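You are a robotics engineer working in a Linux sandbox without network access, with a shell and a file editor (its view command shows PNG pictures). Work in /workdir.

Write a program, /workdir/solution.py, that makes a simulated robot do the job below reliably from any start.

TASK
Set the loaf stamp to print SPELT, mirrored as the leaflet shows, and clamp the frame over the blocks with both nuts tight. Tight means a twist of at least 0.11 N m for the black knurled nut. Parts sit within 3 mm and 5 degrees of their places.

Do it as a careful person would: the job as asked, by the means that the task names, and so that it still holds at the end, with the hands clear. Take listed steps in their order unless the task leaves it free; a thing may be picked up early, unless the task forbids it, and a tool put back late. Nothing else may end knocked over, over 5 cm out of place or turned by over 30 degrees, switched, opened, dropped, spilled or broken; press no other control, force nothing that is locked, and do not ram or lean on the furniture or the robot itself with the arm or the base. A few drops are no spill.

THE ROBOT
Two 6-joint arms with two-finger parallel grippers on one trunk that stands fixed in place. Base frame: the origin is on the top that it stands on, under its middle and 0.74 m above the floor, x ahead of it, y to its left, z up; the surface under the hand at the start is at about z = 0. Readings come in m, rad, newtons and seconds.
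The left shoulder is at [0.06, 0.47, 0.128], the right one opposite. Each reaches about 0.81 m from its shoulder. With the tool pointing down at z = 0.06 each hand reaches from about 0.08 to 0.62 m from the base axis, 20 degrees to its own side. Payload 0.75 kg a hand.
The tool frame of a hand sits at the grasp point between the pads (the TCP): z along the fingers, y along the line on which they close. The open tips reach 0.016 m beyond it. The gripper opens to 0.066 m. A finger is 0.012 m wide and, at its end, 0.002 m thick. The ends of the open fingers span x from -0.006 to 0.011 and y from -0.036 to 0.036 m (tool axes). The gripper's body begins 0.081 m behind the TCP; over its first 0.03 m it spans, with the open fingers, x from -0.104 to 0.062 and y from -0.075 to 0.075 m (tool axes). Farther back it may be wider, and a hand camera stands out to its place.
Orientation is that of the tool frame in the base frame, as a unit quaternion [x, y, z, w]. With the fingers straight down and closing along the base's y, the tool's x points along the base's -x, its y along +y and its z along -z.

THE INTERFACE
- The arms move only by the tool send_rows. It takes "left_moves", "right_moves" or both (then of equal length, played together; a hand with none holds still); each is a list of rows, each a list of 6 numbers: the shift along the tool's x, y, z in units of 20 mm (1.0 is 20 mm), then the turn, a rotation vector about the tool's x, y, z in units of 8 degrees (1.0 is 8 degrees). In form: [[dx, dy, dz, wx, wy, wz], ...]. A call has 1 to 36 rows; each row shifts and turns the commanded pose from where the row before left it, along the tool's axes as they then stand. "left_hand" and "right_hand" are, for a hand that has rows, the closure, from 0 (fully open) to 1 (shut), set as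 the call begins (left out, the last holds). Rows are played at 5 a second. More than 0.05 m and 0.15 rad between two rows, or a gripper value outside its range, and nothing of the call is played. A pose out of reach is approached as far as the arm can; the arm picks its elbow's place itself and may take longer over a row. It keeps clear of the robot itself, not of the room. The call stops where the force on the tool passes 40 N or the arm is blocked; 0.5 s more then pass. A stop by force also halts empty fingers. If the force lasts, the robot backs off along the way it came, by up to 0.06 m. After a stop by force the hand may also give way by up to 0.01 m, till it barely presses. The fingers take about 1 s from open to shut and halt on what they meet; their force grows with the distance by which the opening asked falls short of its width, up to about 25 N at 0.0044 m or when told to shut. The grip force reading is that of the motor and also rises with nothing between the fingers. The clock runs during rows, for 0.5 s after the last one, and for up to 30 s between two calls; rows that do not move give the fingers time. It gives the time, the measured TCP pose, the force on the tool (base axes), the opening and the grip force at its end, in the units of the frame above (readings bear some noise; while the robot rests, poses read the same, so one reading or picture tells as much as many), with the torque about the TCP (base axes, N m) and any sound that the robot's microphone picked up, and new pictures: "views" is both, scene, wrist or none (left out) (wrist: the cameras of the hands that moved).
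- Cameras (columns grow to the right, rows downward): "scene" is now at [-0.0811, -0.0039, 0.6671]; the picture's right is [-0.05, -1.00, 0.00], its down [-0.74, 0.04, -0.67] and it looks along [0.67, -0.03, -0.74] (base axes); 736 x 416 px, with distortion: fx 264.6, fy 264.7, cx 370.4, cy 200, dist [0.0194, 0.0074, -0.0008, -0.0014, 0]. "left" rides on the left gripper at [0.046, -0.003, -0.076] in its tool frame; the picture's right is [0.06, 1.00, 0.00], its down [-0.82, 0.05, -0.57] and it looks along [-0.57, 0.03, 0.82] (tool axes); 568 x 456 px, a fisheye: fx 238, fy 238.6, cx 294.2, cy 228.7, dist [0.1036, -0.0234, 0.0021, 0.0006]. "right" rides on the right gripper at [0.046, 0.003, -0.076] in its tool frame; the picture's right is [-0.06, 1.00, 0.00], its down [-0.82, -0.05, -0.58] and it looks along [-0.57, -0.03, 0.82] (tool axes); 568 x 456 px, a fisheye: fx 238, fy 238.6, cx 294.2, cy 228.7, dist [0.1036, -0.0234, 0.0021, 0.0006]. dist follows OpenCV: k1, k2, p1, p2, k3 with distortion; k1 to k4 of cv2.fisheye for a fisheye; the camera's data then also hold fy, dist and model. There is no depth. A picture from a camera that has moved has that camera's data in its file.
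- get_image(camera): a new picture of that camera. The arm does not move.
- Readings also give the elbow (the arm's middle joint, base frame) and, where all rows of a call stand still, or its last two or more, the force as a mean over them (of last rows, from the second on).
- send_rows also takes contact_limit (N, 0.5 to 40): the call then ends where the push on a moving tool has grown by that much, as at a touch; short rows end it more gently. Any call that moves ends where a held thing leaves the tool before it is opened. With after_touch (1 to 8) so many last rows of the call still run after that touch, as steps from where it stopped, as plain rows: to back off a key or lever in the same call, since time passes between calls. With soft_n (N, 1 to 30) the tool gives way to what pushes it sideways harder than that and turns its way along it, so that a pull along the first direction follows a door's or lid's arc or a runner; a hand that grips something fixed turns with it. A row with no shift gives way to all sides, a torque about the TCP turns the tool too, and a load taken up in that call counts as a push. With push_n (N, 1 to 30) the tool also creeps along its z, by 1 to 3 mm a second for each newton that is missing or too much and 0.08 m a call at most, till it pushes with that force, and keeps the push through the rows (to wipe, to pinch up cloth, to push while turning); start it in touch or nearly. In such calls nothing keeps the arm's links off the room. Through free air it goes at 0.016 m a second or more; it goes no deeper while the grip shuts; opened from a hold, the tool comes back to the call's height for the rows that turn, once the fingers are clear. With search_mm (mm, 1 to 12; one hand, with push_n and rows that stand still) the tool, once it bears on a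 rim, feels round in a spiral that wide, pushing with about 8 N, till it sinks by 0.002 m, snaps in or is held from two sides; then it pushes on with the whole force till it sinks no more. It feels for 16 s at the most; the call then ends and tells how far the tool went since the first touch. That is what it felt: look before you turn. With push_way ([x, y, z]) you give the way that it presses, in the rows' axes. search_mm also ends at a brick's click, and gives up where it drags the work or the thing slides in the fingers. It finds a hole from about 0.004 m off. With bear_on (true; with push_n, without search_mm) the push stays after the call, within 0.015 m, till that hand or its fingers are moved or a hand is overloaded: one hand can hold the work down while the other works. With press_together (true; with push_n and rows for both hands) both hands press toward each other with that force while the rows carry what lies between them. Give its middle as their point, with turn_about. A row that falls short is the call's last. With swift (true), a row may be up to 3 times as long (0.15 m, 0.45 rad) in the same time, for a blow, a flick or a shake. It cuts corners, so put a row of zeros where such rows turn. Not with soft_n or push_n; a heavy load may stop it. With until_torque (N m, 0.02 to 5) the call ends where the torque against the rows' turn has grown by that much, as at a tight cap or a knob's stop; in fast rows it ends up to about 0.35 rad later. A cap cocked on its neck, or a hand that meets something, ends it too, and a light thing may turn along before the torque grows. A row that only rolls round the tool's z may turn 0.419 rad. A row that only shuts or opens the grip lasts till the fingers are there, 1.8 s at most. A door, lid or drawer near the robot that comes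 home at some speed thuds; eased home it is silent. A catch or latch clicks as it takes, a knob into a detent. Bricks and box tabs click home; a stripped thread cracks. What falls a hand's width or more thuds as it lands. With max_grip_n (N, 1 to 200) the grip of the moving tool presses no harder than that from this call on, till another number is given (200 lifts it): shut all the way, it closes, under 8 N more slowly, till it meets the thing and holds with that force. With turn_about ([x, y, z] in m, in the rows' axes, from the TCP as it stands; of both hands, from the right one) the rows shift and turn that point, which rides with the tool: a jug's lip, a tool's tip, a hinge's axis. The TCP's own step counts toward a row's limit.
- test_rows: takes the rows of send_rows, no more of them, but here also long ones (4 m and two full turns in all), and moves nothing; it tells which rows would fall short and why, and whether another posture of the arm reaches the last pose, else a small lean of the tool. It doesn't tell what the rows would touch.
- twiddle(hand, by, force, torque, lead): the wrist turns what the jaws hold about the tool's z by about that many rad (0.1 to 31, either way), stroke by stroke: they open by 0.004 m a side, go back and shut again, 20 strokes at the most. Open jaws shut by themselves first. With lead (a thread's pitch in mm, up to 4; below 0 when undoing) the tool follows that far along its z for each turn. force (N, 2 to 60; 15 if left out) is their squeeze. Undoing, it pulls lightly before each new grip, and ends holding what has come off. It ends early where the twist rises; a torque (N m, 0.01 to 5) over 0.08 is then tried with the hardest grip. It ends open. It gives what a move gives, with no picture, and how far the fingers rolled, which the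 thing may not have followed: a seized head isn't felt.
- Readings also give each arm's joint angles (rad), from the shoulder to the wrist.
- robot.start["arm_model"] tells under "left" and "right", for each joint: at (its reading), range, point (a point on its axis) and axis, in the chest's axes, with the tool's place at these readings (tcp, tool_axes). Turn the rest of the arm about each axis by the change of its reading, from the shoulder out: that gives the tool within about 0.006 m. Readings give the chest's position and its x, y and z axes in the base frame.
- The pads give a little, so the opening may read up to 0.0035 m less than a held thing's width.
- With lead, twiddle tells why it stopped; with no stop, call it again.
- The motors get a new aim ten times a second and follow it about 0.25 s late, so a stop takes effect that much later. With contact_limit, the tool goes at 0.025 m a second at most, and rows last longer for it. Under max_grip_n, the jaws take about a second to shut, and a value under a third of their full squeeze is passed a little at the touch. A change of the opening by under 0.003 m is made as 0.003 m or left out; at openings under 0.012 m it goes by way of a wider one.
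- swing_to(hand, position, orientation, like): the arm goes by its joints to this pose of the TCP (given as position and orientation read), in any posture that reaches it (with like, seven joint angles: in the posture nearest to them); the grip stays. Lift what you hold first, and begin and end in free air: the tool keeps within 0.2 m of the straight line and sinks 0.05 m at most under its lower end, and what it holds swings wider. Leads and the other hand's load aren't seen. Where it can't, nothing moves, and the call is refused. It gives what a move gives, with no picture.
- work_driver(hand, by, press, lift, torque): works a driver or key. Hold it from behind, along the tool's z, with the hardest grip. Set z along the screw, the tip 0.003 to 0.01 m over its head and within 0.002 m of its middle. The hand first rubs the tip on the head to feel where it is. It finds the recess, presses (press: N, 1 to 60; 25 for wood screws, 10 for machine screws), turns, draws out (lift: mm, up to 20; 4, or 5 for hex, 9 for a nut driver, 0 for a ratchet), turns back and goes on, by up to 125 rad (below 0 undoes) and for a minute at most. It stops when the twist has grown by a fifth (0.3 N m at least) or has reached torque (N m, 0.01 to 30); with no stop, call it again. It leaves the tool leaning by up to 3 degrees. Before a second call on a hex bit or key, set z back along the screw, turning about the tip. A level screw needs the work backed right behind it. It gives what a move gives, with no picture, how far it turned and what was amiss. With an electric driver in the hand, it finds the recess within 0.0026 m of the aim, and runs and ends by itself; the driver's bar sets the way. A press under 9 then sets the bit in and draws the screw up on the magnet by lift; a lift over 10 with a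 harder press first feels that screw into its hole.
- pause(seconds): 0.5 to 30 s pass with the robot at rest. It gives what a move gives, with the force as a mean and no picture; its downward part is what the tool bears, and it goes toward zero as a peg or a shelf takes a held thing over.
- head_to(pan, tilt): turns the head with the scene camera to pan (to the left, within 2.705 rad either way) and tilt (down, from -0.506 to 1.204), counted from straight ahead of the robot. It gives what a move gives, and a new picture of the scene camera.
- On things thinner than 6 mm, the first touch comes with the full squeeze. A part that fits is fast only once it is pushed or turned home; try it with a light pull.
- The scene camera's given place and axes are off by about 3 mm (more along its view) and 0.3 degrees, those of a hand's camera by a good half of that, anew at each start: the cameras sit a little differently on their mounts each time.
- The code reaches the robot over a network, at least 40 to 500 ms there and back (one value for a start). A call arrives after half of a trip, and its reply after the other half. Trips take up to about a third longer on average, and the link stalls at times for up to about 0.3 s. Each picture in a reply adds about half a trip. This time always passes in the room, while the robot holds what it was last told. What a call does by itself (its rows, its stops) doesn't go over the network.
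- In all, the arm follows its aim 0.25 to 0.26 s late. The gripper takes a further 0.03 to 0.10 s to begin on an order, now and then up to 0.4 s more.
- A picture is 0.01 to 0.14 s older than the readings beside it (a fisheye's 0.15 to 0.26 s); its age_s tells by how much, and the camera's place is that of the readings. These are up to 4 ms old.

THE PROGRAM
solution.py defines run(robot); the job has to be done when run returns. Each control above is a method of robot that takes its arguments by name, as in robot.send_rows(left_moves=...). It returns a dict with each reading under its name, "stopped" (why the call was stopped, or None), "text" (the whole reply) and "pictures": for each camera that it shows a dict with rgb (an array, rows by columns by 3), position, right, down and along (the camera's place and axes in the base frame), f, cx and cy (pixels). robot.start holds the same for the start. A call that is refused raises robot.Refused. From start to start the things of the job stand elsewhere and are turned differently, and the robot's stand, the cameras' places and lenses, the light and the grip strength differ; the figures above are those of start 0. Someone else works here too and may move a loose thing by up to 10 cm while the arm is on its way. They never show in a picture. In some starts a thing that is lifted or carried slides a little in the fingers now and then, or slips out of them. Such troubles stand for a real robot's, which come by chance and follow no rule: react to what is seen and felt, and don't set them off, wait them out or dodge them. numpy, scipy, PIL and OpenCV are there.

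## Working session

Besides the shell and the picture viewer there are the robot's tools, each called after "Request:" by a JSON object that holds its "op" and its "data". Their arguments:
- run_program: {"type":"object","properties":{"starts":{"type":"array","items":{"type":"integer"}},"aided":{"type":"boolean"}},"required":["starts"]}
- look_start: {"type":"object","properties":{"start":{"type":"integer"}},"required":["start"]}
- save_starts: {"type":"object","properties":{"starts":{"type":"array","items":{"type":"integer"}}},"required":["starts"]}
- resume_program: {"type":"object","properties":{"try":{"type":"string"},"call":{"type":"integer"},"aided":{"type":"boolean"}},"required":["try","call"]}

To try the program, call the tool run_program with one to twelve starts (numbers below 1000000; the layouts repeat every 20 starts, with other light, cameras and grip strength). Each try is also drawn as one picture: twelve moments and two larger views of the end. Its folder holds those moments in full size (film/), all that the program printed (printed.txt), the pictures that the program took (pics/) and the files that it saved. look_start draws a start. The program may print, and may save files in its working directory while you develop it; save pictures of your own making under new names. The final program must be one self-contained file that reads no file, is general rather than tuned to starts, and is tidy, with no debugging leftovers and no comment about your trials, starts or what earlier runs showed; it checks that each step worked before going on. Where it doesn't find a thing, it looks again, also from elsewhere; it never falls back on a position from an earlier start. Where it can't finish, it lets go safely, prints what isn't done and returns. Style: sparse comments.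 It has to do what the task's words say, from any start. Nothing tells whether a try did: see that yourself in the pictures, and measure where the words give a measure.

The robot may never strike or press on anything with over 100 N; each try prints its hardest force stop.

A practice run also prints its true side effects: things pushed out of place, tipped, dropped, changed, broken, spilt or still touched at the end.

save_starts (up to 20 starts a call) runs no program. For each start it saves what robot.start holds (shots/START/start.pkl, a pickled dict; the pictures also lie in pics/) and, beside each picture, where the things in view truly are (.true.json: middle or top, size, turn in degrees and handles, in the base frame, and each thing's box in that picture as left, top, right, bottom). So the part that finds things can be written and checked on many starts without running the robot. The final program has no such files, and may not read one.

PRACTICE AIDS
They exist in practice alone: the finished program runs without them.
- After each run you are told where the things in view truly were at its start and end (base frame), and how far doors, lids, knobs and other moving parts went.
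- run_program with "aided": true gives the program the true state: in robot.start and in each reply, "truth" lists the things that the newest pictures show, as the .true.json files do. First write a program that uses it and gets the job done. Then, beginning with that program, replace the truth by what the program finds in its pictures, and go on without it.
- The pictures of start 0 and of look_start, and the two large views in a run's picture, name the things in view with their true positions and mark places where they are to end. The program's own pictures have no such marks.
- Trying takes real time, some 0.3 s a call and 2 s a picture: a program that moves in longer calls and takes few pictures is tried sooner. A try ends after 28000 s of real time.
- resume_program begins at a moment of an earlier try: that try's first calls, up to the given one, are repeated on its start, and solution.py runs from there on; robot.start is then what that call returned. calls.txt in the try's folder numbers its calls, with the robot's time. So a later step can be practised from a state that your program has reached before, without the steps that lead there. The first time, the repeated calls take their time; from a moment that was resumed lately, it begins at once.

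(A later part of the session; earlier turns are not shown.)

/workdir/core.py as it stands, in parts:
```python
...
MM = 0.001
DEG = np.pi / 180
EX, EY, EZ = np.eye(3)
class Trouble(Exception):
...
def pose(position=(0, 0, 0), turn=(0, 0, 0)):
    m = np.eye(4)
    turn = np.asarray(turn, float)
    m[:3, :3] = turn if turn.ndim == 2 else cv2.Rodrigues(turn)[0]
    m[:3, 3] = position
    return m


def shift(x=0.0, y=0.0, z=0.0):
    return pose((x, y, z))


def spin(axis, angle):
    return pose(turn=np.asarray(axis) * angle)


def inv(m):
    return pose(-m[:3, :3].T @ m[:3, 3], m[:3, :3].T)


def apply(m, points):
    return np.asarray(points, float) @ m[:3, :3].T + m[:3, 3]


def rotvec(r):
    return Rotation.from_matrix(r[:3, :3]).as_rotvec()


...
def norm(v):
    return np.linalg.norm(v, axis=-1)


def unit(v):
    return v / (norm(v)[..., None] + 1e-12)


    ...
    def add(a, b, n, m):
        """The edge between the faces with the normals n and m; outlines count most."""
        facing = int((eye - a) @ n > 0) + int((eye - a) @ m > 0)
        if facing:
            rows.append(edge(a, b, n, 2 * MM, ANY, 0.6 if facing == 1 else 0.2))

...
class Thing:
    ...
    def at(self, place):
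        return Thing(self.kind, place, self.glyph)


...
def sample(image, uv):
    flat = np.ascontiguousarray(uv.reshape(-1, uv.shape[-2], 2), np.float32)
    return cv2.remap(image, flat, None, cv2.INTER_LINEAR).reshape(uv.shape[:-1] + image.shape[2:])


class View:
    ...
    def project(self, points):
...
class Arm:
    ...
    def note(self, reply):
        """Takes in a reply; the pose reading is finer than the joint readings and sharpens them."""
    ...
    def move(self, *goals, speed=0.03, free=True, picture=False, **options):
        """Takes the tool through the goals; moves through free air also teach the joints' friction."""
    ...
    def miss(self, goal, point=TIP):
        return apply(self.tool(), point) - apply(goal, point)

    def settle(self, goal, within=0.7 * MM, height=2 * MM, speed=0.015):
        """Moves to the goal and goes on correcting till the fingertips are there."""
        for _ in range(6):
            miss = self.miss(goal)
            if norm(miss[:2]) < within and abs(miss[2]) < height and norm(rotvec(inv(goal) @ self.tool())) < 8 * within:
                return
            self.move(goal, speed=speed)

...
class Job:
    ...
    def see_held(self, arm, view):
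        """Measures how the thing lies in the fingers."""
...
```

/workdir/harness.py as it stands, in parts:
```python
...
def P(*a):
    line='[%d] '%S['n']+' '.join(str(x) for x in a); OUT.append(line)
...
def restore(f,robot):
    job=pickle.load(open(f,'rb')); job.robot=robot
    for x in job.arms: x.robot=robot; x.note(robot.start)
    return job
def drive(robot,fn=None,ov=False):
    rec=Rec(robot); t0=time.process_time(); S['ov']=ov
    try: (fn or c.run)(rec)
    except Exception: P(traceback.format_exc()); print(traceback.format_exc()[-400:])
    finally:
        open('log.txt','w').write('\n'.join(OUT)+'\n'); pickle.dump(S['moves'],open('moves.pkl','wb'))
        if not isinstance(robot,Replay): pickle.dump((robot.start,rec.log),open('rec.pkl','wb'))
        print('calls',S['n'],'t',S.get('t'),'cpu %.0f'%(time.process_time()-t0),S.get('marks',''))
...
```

```bash
cd /workdir/runs/017_start3; cat log.txt | cut -c1-200
```

```text
[2] [0.17, 0.07, -0.08] 33.2 [('walnu', [0.366, 0.071], -90.0), ('black', [0.366, -0.045], -131.0)]
[4] 3 0.04 j6 -1.145 w 0.0251 32.8 [0.5, 0.8, 2.0] [('walnu', [0.366, 0.071], -90.0), ('black', [0.366, -0.045], -133.0)] None []
[6] 6 0.07 j6 -1.096 w 0.0251 32.8 [5.0, 6.1, 5.6] [('walnu', [0.366, 0.071], -90.0), ('black', [0.366, -0.045], -136.0)] None []
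[8] 9 0.01 j6 -1.042 w 0.0251 33.5 [3.7, 6.6, 6.0] [('walnu', [0.366, 0.071], -90.0), ('black', [0.366, -0.045], -139.0)] None []
[10] 12 0.08 j6 -0.991 w 0.0251 32.4 [-1.5, -1.9, 0.9] [('walnu', [0.365, 0.071], -90.0), ('black', [0.365, -0.045], -142.0)] None []
[12] 15 0.05 j6 -0.941 w 0.0251 33.1 [1.3, 2.8, 2.8] [('walnu', [0.365, 0.071], -90.0), ('black', [0.365, -0.045], -145.0)] None []
[14] 18 0.01 j6 -0.88 w 0.0251 33.5 [-5.0, -5.9, -1.4] [('walnu', [0.365, 0.071], -90.0), ('black', [0.365, -0.045], -148.0)] None []
[16] 21 0.07 j6 -0.831 w 0.0251 32.6 [-5.5, -6.8, 0.3] [('walnu', [0.365, 0.071], -90.0), ('black', [0.365, -0.045], -151.0)] None []
[18] 24 0.05 j6 -0.78 w 0.0251 33.3 [1.4, 1.4, 2.2] [('walnu', [0.365, 0.071], -90.0), ('black', [0.365, -0.045], -154.0)] None []
[20] 27 0.03 j6 -0.728 w 0.0251 32.8 [-5.6, -7.2, 0.7] [('walnu', [0.365, 0.071], -90.0), ('black', [0.365, -0.045], -157.0)] None []
[22] 30 0.03 j6 -0.674 w 0.0251 32.7 [2.1, 3.5, 3.8] [('walnu', [0.365, 0.071], -90.0), ('black', [0.365, -0.045], -160.0)] None []
[24] 33 0.05 j6 -0.62 w 0.0251 33.3 [-5.9, -6.8, -0.5] [('walnu', [0.366, 0.071], -90.0), ('black', [0.365, -0.045], -163.0)] None []
[26] 36 0.02 j6 -0.574 w 0.0251 33.4 [1.7, 2.5, 2.6] [('walnu', [0.366, 0.071], -90.0), ('black', [0.365, -0.045], -166.0)] None []
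[28] 39 0.08 j6 -0.52 w 0.0251 32.9 [-5.5, -6.0, 0.0] [('walnu', [0.366, 0.071], -90.0), ('black', [0.365, -0.045], -169.0)] None []
[30] 42 0.09 j6 -0.469 w 0.0251 32.7 [5.2, 6.8, 5.7] [('walnu', [0.366, 0.071], -90.0), ('black', [0.366, -0.045], -172.0)] None []
[32] 45 0.08 j6 -0.415 w 0.0251 32.9 [-3.5, -3.9, -0.2] [('walnu', [0.366, 0.071], -90.0), ('black', [0.366, -0.045], -175.0)] None []
[34] 48 0.11 j6 -0.37 w 0.0251 32.4 [3.5, 6.1, 5.0] [('walnu', [0.366, 0.071], -90.0), ('black', [0.366, -0.045], -177.0)] None []
[36] 51 0.17 j6 -0.318 w 0.0251 32.7 [1.8, 1.8, 2.5] [('walnu', [0.366, 0.071], -90.0), ('black', [0.366, -0.045], 180.0)] None []
[38] 54 0.17 j6 -0.264 w 0.0251 33.3 [-3.0, -4.1, 0.1] [('walnu', [0.366, 0.071], -90.0), ('black', [0.366, -0.045], 177.0)] None []
[40] 57 0.24 j6 -0.22 w 0.0251 33.2 [4.8, 5.8, 5.7] [('walnu', [0.366, 0.071], -90.0), ('black', [0.366, -0.045], 174.0)] None []
[42] 60 0.25 j6 -0.166 w 0.0251 32.9 [4.2, 5.6, 5.3] [('walnu', [0.366, 0.071], -90.0), ('black', [0.366, -0.045], 171.0)] None []
[44] 63 0.31 j6 -0.113 w 0.0251 33.0 [-3.5, -4.2, -1.1] [('walnu', [0.366, 0.071], -90.0), ('black', [0.366, -0.045], 169.0)] None []
[46] 66 0.33 j6 -0.068 w 0.0251 33.1 [4.3, 4.6, 4.2] [('walnu', [0.366, 0.071], -90.0), ('black', [0.366, -0.045], 166.0)] None []
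[48] 69 0.31 j6 -0.012 w 0.0251 33.1 [3.7, 3.8, 2.9] [('walnu', [0.366, 0.071], -90.0), ('black', [0.366, -0.045], 164.0)] None []
[50] 72 0.41 j6 0.03 w 0.0253 33.6 [0.5, 1.6, 1.7] [('walnu', [0.366, 0.071], -90.0), ('black', [0.366, -0.045], 162.0)] None []
[52] 75 0.43 j6 0.086 w 0.0253 33.1 [-5.1, -5.9, 0.7] [('walnu', [0.366, 0.071], -90.0), ('black', [0.365, -0.045], 160.0)] None []
[54] 78 0.45 j6 0.131 w 0.0253 33.0 [-3.2, -4.9, 0.5] [('walnu', [0.366, 0.072], -90.0), ('black', [0.365, -0.044], 158.0)] None []
```

```bash
cd /workdir
cat > solution.py <<'EOF'
import sys
sys.path.insert(0,'/workdir')
import harness as h, core as c, numpy as np
from core import *
def go(robot):
    self=h.restore('/workdir/runs/015_start3/job_hover.pkl',robot)
    arm,tool,goal=self.arm,self.tool,self.goal
    def truth():
        r=robot.get_image(camera=arm.hand)
        T={t['name'][:5]:t for t in r['truth'] if 'nut' in t['name'] and t['centre'][2]>0.04 or 'stock' in t['name']}
        s,n=T['walnu'],T['black']
        return (np.array(n['centre'])-s['centre']-[0,-0.117,0.0205])*1e3,n['tilt'],s['centre']
    for r in (1.5,2.5,3.5):
      for a in (0,90,180,270):
        t=shift(r*MM*np.cos(a*DEG),r*MM*np.sin(a*DEG))@tool
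        arm.move(shift(z=0.017)@t,speed=0.006); arm.settle(shift(z=0.016)@t)
        before=truth()
        arm.move(shift(z=0.003) @ t, speed=0.004, free=False)
        h.P(r,a,'before',before[0],'miss',arm.miss(tool)*1e3,'after',*truth())
        arm.move(shift(z=0.017)@arm.tool() if 0 else shift(z=0.018)@tool,speed=0.004,free=False)
def run(robot):
    h.drive(robot,go,ov=True)
EOF
```

```text
(no output)
```

Request:
{"op": "resume_program", "data": {"try": "runs/015_start3", "call": 172, "aided": true}}

```text
start 3: the program ran to its end; ended at 614 s after 76 calls; force stops 0; side effects: ls nut1 is still touched; picture: runs/018_start3/film.png
truly, at the start (base frame, m): walnut stamp stock middle [0.365, 0.07, 0.038], turned -90.0 degrees; letter-p block middle [0.31, 0.27, 0.031], turned -90.0 degrees; wheat-ear block middle [0.398, 0.241, 0.031], turned 85.0 degrees; letter-t block middle [0.404, 0.363, 0.03], turned 76.0 degrees; letter-l block middle [0.31, -0.13, 0.03], turned -88.0 degrees; wheat-ear block middle [0.318, -0.242, 0.031], turned 170.0 degrees; letter-s block middle [0.418, -0.295, 0.031], turned -25.0 degrees; letter-e block middle [0.441, 0.315, 0.03], turned 84.0 degrees; keeper frame middle [0.49, 0.136, 0.016], turned 96.0 degrees; black knurled nut middle [0.363, -0.185, 0.019], turned 114.0 degrees; black knurled nut middle [0.518, -0.273, 0.019], turned -9.0 degrees; letter-y block middle [0.39, -0.13, 0.031], turned -94.0 degrees; loaf stamp board middle [0.37, 0.07, 0.006], turned -90.0 degrees; loaf stamp leaflet middle [0.645, -0.17, 0.133], turned -90.0 degrees; letter-o block middle [0.31, 0.335, 0.031], turned -93.0 degrees
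truly, at the end (base frame, m): walnut stamp stock middle [0.365, 0.069, 0.038], turned -90.0 degrees; letter-p block middle [0.365, 0.042, 0.053], turned -90.0 degrees; wheat-ear block middle [0.365, 0.153, 0.053], turned -90.0 degrees; letter-t block middle [0.365, 0.125, 0.052], turned -90.0 degrees; letter-l block middle [0.288, 0.103, 0.03], turned -90.0 degrees; wheat-ear block middle [0.365, -0.014, 0.053], turned -90.0 degrees; letter-s block middle [0.365, 0.014, 0.053], turned -90.0 degrees; letter-e block middle [0.365, 0.07, 0.052], turned -90.0 degrees; keeper frame middle [0.366, 0.069, 0.048], turned -90.0 degrees; black knurled nut middle [0.366, -0.047, 0.08], turned -163.0 degrees; black knurled nut middle [0.518, -0.273, 0.019], turned -9.0 degrees; letter-y block middle [0.39, -0.13, 0.031], turned -94.0 degrees; loaf stamp board middle [0.37, 0.07, 0.006], turned -90.0 degrees; letter-o block middle [0.31, 0.335, 0.031], turned -93.0 degrees; loaf stamp leaflet middle [0.645, -0.17, 0.133], turned -90.0 degrees; dark trug handle middle [0.425, 0.69, 0.008], turned -90.0 degrees
calls 76 t 614.2 cpu 1
```

```bash
cd /workdir/runs/018_start3; cat log.txt | cut -c1-200; cd /workdir
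cat > solution.py <<'EOF'
import sys
sys.path.insert(0,'/workdir')
import harness as h, core as c, numpy as np
from core import *
def go(robot):
    self=h.restore('/workdir/runs/013_start3/job_hover.pkl',robot)
    arm=self.arms[0]
    goal=min([spin(EZ,0),spin(EZ,np.pi)],key=lambda g:norm(rotvec(inv(self.stock.pose@g)@arm.tool()@arm.held.pose)))
    tool = self.stock.pose @ goal @ inv(arm.held.pose)
    def truth():
        r=robot.get_image(camera=arm.hand)
        T={t['name'][:5]:t for t in r['truth']}
        s,n=T['walnu'],T['keepe']
        return (np.array(n['centre'])-s['centre']-[0,0,0.010])*1e3,n['tilt'],n['yaw'],s['centre']
    for r in (1.2,2,3):
      for a in (0,90,180,270):
        t=shift(r*MM*np.cos(a*DEG),r*MM*np.sin(a*DEG))@tool
        arm.move(shift(z=0.030)@t,speed=0.006); arm.settle(shift(z=0.029)@t)
        before=truth()
        arm.move(shift(z=0.014) @ t, speed=0.004, free=False)
        h.P(r,a,'before',before[0],'miss',arm.miss(tool)*1e3,'after',*truth())
        view=arm.move(shift(z=0.032)@tool,speed=0.004,free=False,picture=True)
        try: self.see_held(arm,view)
        except Trouble as e: h.P(e)
        tool = self.stock.pose @ goal @ inv(arm.held.pose)
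def run(robot):
    h.drive(robot,go,ov=True)
EOF
```

```text
[5] 1.5 0 before [ 2.  -1.  16.5] miss [ 1.6  1.3 10.1] after [ 2.   1.  11.5] 1 [0.365, 0.07, 0.038]
[11] 1.5 90 before [ 1.   2.  17.5] miss [0.7 1.6 9.7] after [ 1.   2.  10.5] 1 [0.365, 0.07, 0.038]
[17] 1.5 180 before [-2.  -1.  16.5] miss [-0.1  0.7  4.9] after [0.  1.  6.5] 0 [0.365, 0.07, 0.038]
[22] 1.5 270 before [ 0.  -1.  18.5] miss [-0.  -0.1  5.1] after [0.  1.  6.5] 0 [0.365, 0.069, 0.038]
[27] 2.5 0 before [ 3.   1.  18.5] miss [ 3.9  1.  11. ] after [ 4.   2.  11.5] 0 [0.365, 0.069, 0.038]
[35] 2.5 90 before [ 0.   4.  16.5] miss [ 1.9  4.9 10. ] after [ 2.   6.  11.5] 7 [0.365, 0.069, 0.038]
[42] 2.5 180 before [-2.   1.  17.5] miss [-0.5  0.4  5.2] after [0.  1.  6.5] 6 [0.365, 0.069, 0.038]
[48] 2.5 270 before [ 1.  -2.  16.5] miss [ 0.3 -2.6 10.8] after [ 0.  -2.  12.5] 5 [0.365, 0.069, 0.038]
[55] 3.5 0 before [ 4.   1.  16.5] miss [ 4.7  0.7 10.4] after [ 5.   1.  11.5] 5 [0.365, 0.069, 0.038]
[63] 3.5 90 before [ 1.   4.  18.5] miss [0.3 2.5 8.7] after [ 0.   4.  10.5] 8 [0.365, 0.069, 0.038]
[70] 3.5 180 before [-3.   0.  18.5] miss [-0.8  1.5  8.7] after [-1.   2.  10.5] 7 [0.365, 0.069, 0.038]
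[75] 3.5 270 before [ 0.  -2.  18.5] miss [ 0.1 -3.  10.7] after [ 1.  -2.  12.5] 7 [0.365, 0.069, 0.038]
```

Request:
{"op": "resume_program", "data": {"try": "runs/013_start3", "call": 157, "aided": true}}

```text
start 3: the program ran to its end; ended at 579 s after 75 calls; force stops 0; side effects: ls frame is still touched; picture: runs/019_start3/film.png
truly, at the start (base frame, m): walnut stamp stock middle [0.365, 0.07, 0.038], turned -90.0 degrees; letter-p block middle [0.31, 0.27, 0.031], turned -90.0 degrees; wheat-ear block middle [0.398, 0.241, 0.031], turned 85.0 degrees; letter-t block middle [0.404, 0.363, 0.03], turned 76.0 degrees; letter-l block middle [0.31, -0.13, 0.03], turned -88.0 degrees; wheat-ear block middle [0.318, -0.242, 0.031], turned 170.0 degrees; letter-s block middle [0.418, -0.295, 0.031], turned -25.0 degrees; letter-e block middle [0.441, 0.315, 0.03], turned 84.0 degrees; keeper frame middle [0.49, 0.136, 0.016], turned 96.0 degrees; black knurled nut middle [0.363, -0.185, 0.019], turned 114.0 degrees; black knurled nut middle [0.518, -0.273, 0.019], turned -9.0 degrees; letter-y block middle [0.39, -0.13, 0.031], turned -94.0 degrees; loaf stamp board middle [0.37, 0.07, 0.006], turned -90.0 degrees; loaf stamp leaflet middle [0.645, -0.17, 0.133], turned -90.0 degrees; letter-o block middle [0.31, 0.335, 0.031], turned -93.0 degrees
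truly, at the end (base frame, m): walnut stamp stock middle [0.365, 0.07, 0.038], turned -90.0 degrees; letter-p block middle [0.365, 0.041, 0.053], turned -90.0 degrees; wheat-ear block middle [0.366, 0.153, 0.053], turned -90.0 degrees; letter-t block middle [0.365, 0.125, 0.052], turned -90.0 degrees; letter-l block middle [0.288, 0.103, 0.03], turned -90.0 degrees; wheat-ear block middle [0.366, -0.015, 0.053], turned -90.0 degrees; letter-s block middle [0.366, 0.013, 0.053], turned -90.0 degrees; letter-e block middle [0.365, 0.069, 0.052], turned -90.0 degrees; keeper frame middle [0.365, 0.069, 0.081], turned -90.0 degrees; black knurled nut middle [0.363, -0.185, 0.019], turned 114.0 degrees; black knurled nut middle [0.518, -0.273, 0.019], turned -9.0 degrees; loaf stamp board middle [0.37, 0.07, 0.006], turned -90.0 degrees; letter-y block middle [0.39, -0.13, 0.031], turned -94.0 degrees; letter-o block middle [0.31, 0.335, 0.031], turned -93.0 degrees; loaf stamp leaflet middle [0.645, -0.17, 0.133], turned -90.0 degrees; napkin middle [0.548, -0.566, 0.026], its own corners [[0.475, -0.494, 0.001], [0.531, -0.617, 0.001], [0.5, -0.658, 0.01], [0.69, -0.5, 0.003]], 23% lying open
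calls 75 t 579.1 cpu 2
```

```bash
cd /workdir/runs/019_start3; cat log.txt | cut -c1-200
```

```text
[4] 1.2 0 before [ 1. -2. 30.] miss [ 1.   0.6 19.5] after [ 1. -1. 19.] 1 -90.0 [0.365, 0.07, 0.038]
[5]   held 0.67  [-0.3  0.   0. ][-0.1 -0.4 -0. ] keeper fra d[0.4 0.  0.3] yaw -0.0 tilt 0.4/1
[10] 1.2 90 before [ 0.  0. 28.] miss [-0.6  2.2 14.6] after [ 0. -1. 14.] 1 -90.0 [0.365, 0.07, 0.038]
[11]   held 0.68  [ 0.1  0.  -0. ][-0.1  0.   0. ] keeper fra d[1.  0.4 0.7] yaw -0.1 tilt 0.1/1
[15] 1.2 180 before [-1. -2. 29.] miss [-0.9  1.3 13.5] after [ 0. -1. 14.] 1 -90.0 [0.365, 0.07, 0.038]
[16]   held 0.69  [ 0.   0.  -0.1][-0.1 -0.6  0. ] keeper fra d[-0.   0.4  0. ] yaw -0.0 tilt 0.9/1
[20] 1.2 270 before [ 0. -4. 30.] miss [ 0.3 -0.7 19.9] after [ 1. -3. 20.] 1 -90.0 [0.365, 0.07, 0.038]
[21]   held 0.68  [ 0. -0.  0.][-0.1 -0.2 -0. ] keeper fra d[ 0.3  0.  -0.2] yaw 0.4 tilt 0.3/1
[25] 2 0 before [ 3. -2. 30.] miss [ 1.9 -0.3 22.8] after [ 2. -2. 23.] 2 -90.0 [0.365, 0.07, 0.038]
[26]   held 0.64  [ 0.1 -0.1  0.6][-0.5  0.2 -0.2] keeper fra d[ 0.4 -0.   0. ] yaw -0.0 tilt 0.4/2
[31] 2 90 before [ 1.  0. 29.] miss [-0.1  1.5 14.2] after [ 0.  0. 14.] 1 -90.0 [0.365, 0.07, 0.038]
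[32]   held 0.70  [-0.1  0.  -0. ][-0.7 -0.3  0. ] keeper fra d[ 0.  -0.3  0.7] yaw 0.1 tilt 0.8/2
[36] 2 180 before [-2. -2. 30.] miss [-0.4  0.6 23.2] after [ 0. -1. 24.] 1 -90.0 [0.365, 0.07, 0.038]
[37]   held 0.67  [-0.3  0.1  0.7][ 0.5 -0.   0.2] keeper fra d[ 0.2 -0.3 -0.1] yaw 0.5 tilt 0.5/1
[45] 2 270 before [ 1. -5. 29.] miss [ 0.3 -2.9 22.2] after [ 1. -5. 22.] 1 -90.0 [0.365, 0.07, 0.038]
[46]   held 0.72  [0.  0.  0.1][ 0.4  1.2 -0. ] keeper fra d[1.  0.7 0.4] yaw 0.1 tilt 1.3/2
[56] 3 0 before [ 3. -2. 27.] miss [ 2.3 -0.6 23.4] after [ 3. -2. 24.] 1 -90.0 [0.365, 0.07, 0.038]
[57]   held 0.67  [-0.1 -0.   0.3][-0.1  0.2 -0.1] keeper fra d[ 0.9  0.7 -0.3] yaw 0.0 tilt 0.0/1
[61] 3 90 before [ 1.  1. 30.] miss [-0.9  2.2 15.3] after [ 0.  0. 15.] 1 -90.0 [0.365, 0.07, 0.038]
[62]   held 0.67  [-0.  0. -0.][-0.2 -0.   0. ] keeper fra d[ 0.7  0.1 -0.3] yaw 0.0 tilt 0.2/1
[67] 3 180 before [-2. -2. 28.] miss [-0.5 -2.2 21.7] after [ 0. -4. 22.] 1 -90.0 [0.365, 0.07, 0.038]
[68]   held 0.70  [-0.4  0.   0.5][0.3 1.6 0.2] keeper fra d[ 0.9  0.2 -0.2] yaw 0.3 tilt 1.5/2
[74] 3 270 before [ 0. -5. 29.] miss [ 0.6 -3.2 22.1] after [ 1. -5. 22.] 1 -90.0 [0.365, 0.07, 0.038]
[75]   held 0.68  [-0.2 -0.   0.1][ 0.3  0.9 -0. ] keeper fra d[0.1 0.1 0.1] yaw 0.1 tilt 0.9/1
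```

```bash
cd /workdir/runs/013_start3; ls pics | tail -22 | tr '\n' ' '; python3 - <<'EOF'
import cv2,glob,numpy as np
fs=sorted(glob.glob('pics/*left.png'))[-8:]
def g(f,box,k):
    im=cv2.rotate(cv2.imread(f),cv2.ROTATE_180); im=(255*(im/255.)**.7).astype(np.uint8)
    return cv2.resize(im[box[1]:box[3],box[0]:box[2]],None,fx=k,fy=k,interpolation=cv2.INTER_CUBIC)
o=cv2.imread('ov/006_held.jpg')[2*250:2*370,2*220:2*340]
a=[g(fs[2],(220,250,340,370),5),cv2.resize(o,None,fx=2.5,fy=2.5),g(fs[2],(210,20,370,180),3.75)]
cv2.imwrite('/tmp/m.png',np.hstack(a))
EOF
```

```text
188_left.json 188_left.png 189_left.json 189_left.png 193_left.json 193_left.png 195_left.json 195_left.png 199_left.json 199_left.png 200_left.json 200_left.png 201_left.json 201_left.png 202_left.json 202_left.png 204_left.json 204_left.png 
```

View /tmp/m.png

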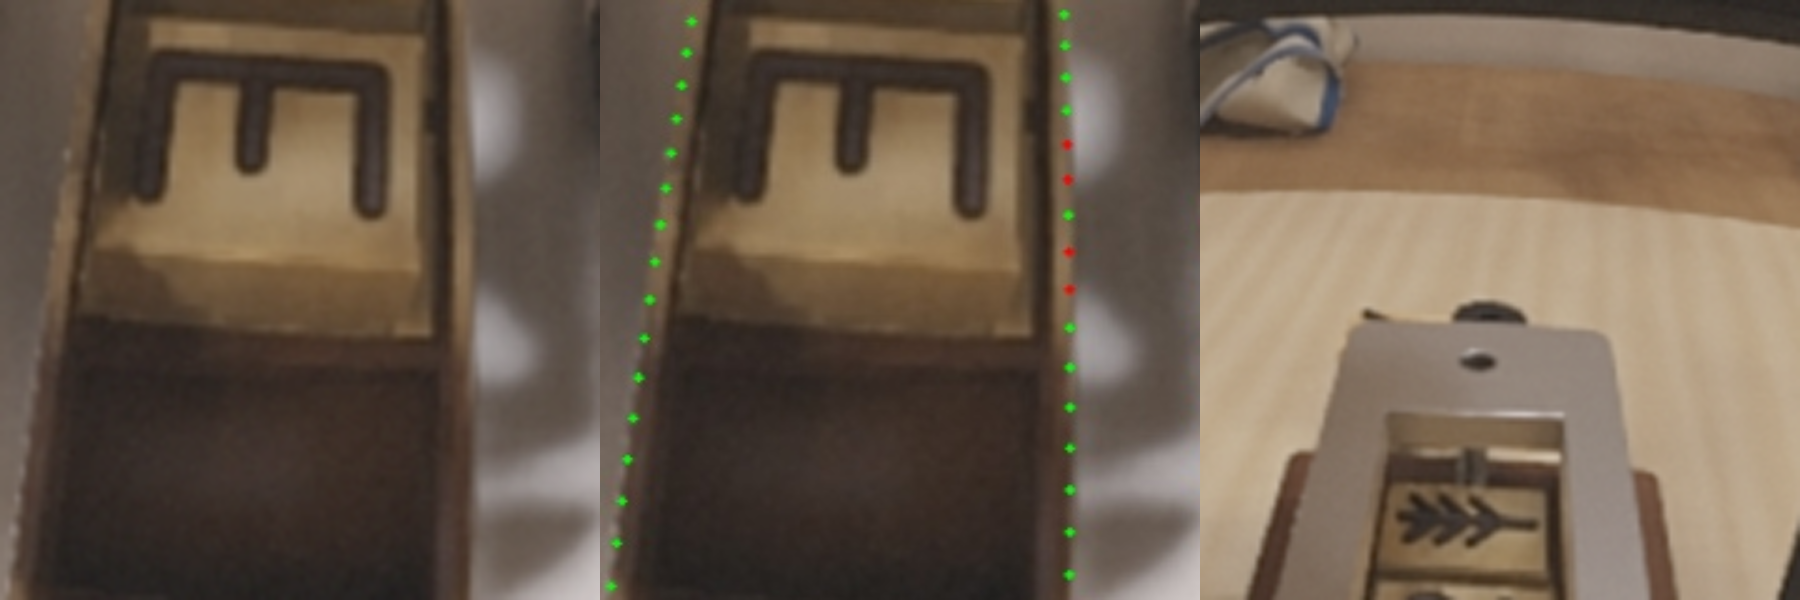

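```bash
cd /workdir; cat > t4.py <<'EOF'
import pickle,numpy as np,core as c,harness as h
from core import *
job=pickle.load(open('runs/013_start3/job_hover.pkl','rb')); start,log=pickle.load(open('runs/013_start3/rec.pkl','rb'))
arm=job.arms[0]; arm.note(log[5][2]); v=arm.view(); fr=arm.held.at(arm.tool()@arm.held.pose)
far=np.sign((inv(fr.pose)@v.camera)[0,2]); print(far)
def prof(p,d):
    uv=v.project(apply(fr.pose,np.array([p,np.add(p,np.array(d)*1e-4)])))
    n=unit(uv[1]-uv[0]); s=np.arange(-3,3.1,1)
    rgb=sample(v.rgb,(uv[0]+s[:,None]*n)[None])[0]
    print(np.array(p)*1e3,'px/mm %.2f'%(norm(uv[1]-uv[0])*10),'\n  r',rgb[:,0].round(),'b',rgb[:,2].round(),'b/r',(100*rgb[:,2]/rgb[:,0]).round())
prof([far*.133,0.018,.008],[-far,0,0]); prof([far*.133,-0.018,.008],[-far,0,0])
prof([far*.0976,0.008,.008],[far,0,0]); prof([far*.0976,-0.008,.008],[far,0,0])
for x in (.12,.1,.06,-.03):
  for y in (1,-1): prof([far*x,y*.027,.008],[0,-y,0])
EOF
python3 t4.py
```

```text
1.0
[133.  18.   8.] px/mm 0.60 
  r [170. 167. 153. 130. 115. 111. 110.] b [109. 102.  91.  79.  76.  78.  80.] b/r [64. 61. 60. 61. 66. 70. 72.]
[133. -18.   8.] px/mm 0.60 
  r [171. 167. 151. 131. 118. 115. 115.] b [119. 118. 108.  94.  88.  88.  89.] b/r [69. 71. 71. 72. 74. 76. 77.]
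[97.6  8.   8. ] px/mm 0.81 
  r [ 91.  91.  95. 103. 109. 107. 104.] b [47. 47. 53. 65. 75. 75. 72.] b/r [51. 52. 56. 63. 69. 70. 69.]
[97.6 -8.   8. ] px/mm 0.81 
  r [ 90.  89.  89. 111. 150. 146. 124.] b [ 45.  45.  50.  78. 125. 124. 102.] b/r [50. 51. 55. 70. 83. 85. 82.]
[120.  27.   8.] px/mm 1.34 
  r [167. 165. 156. 138. 119. 107. 104.] b [109. 106.  98.  85.  73.  69.  70.] b/r [65. 64. 63. 61. 61. 64. 67.]
[120. -27.   8.] px/mm 1.34 
  r [166. 166. 163. 148. 128. 118. 116.] b [111. 114. 114. 106.  93.  88.  89.] b/r [67. 68. 70. 71. 72. 75. 77.]
[100.  27.   8.] px/mm 1.45 
  r [164. 164. 157. 137. 112.  98.  94.] b [110. 111. 107.  91.  70.  60.  59.] b/r [67. 68. 68. 66. 63. 61. 62.]
[100. -27.   8.] px/mm 1.46 
  r [160. 161. 159. 148. 130. 118. 116.] b [105. 108. 109. 105.  95.  90.  90.] b/r [65. 67. 69. 71. 73. 76. 78.]
[60. 27.  8.] px/mm 1.73 
  r [46. 46. 51. 66. 83. 90. 92.] b [21. 20. 23. 37. 52. 58. 59.] b/r [45. 43. 46. 55. 62. 64. 65.]
[ 60. -27.   8.] px/mm 1.74 
  r [ 73.  74.  79.  93. 113. 125. 127.] b [ 33.  35.  42.  62.  88. 104. 107.] b/r [45. 47. 54. 67. 78. 83. 84.]
[-30.  27.   8.] px/mm 2.62 
  r [62. 61. 64. 73. 84. 90. 91.] b [24. 25. 29. 42. 57. 65. 66.] b/r [39. 40. 46. 58. 68. 72. 73.]
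[-30. -27.   8.] px/mm 2.64 
  r [ 70.  68.  71.  92. 129. 156. 160.] b [ 43.  42.  47.  71. 113. 144. 150.] b/r [60. 61. 66. 77. 88. 92. 94.]
```

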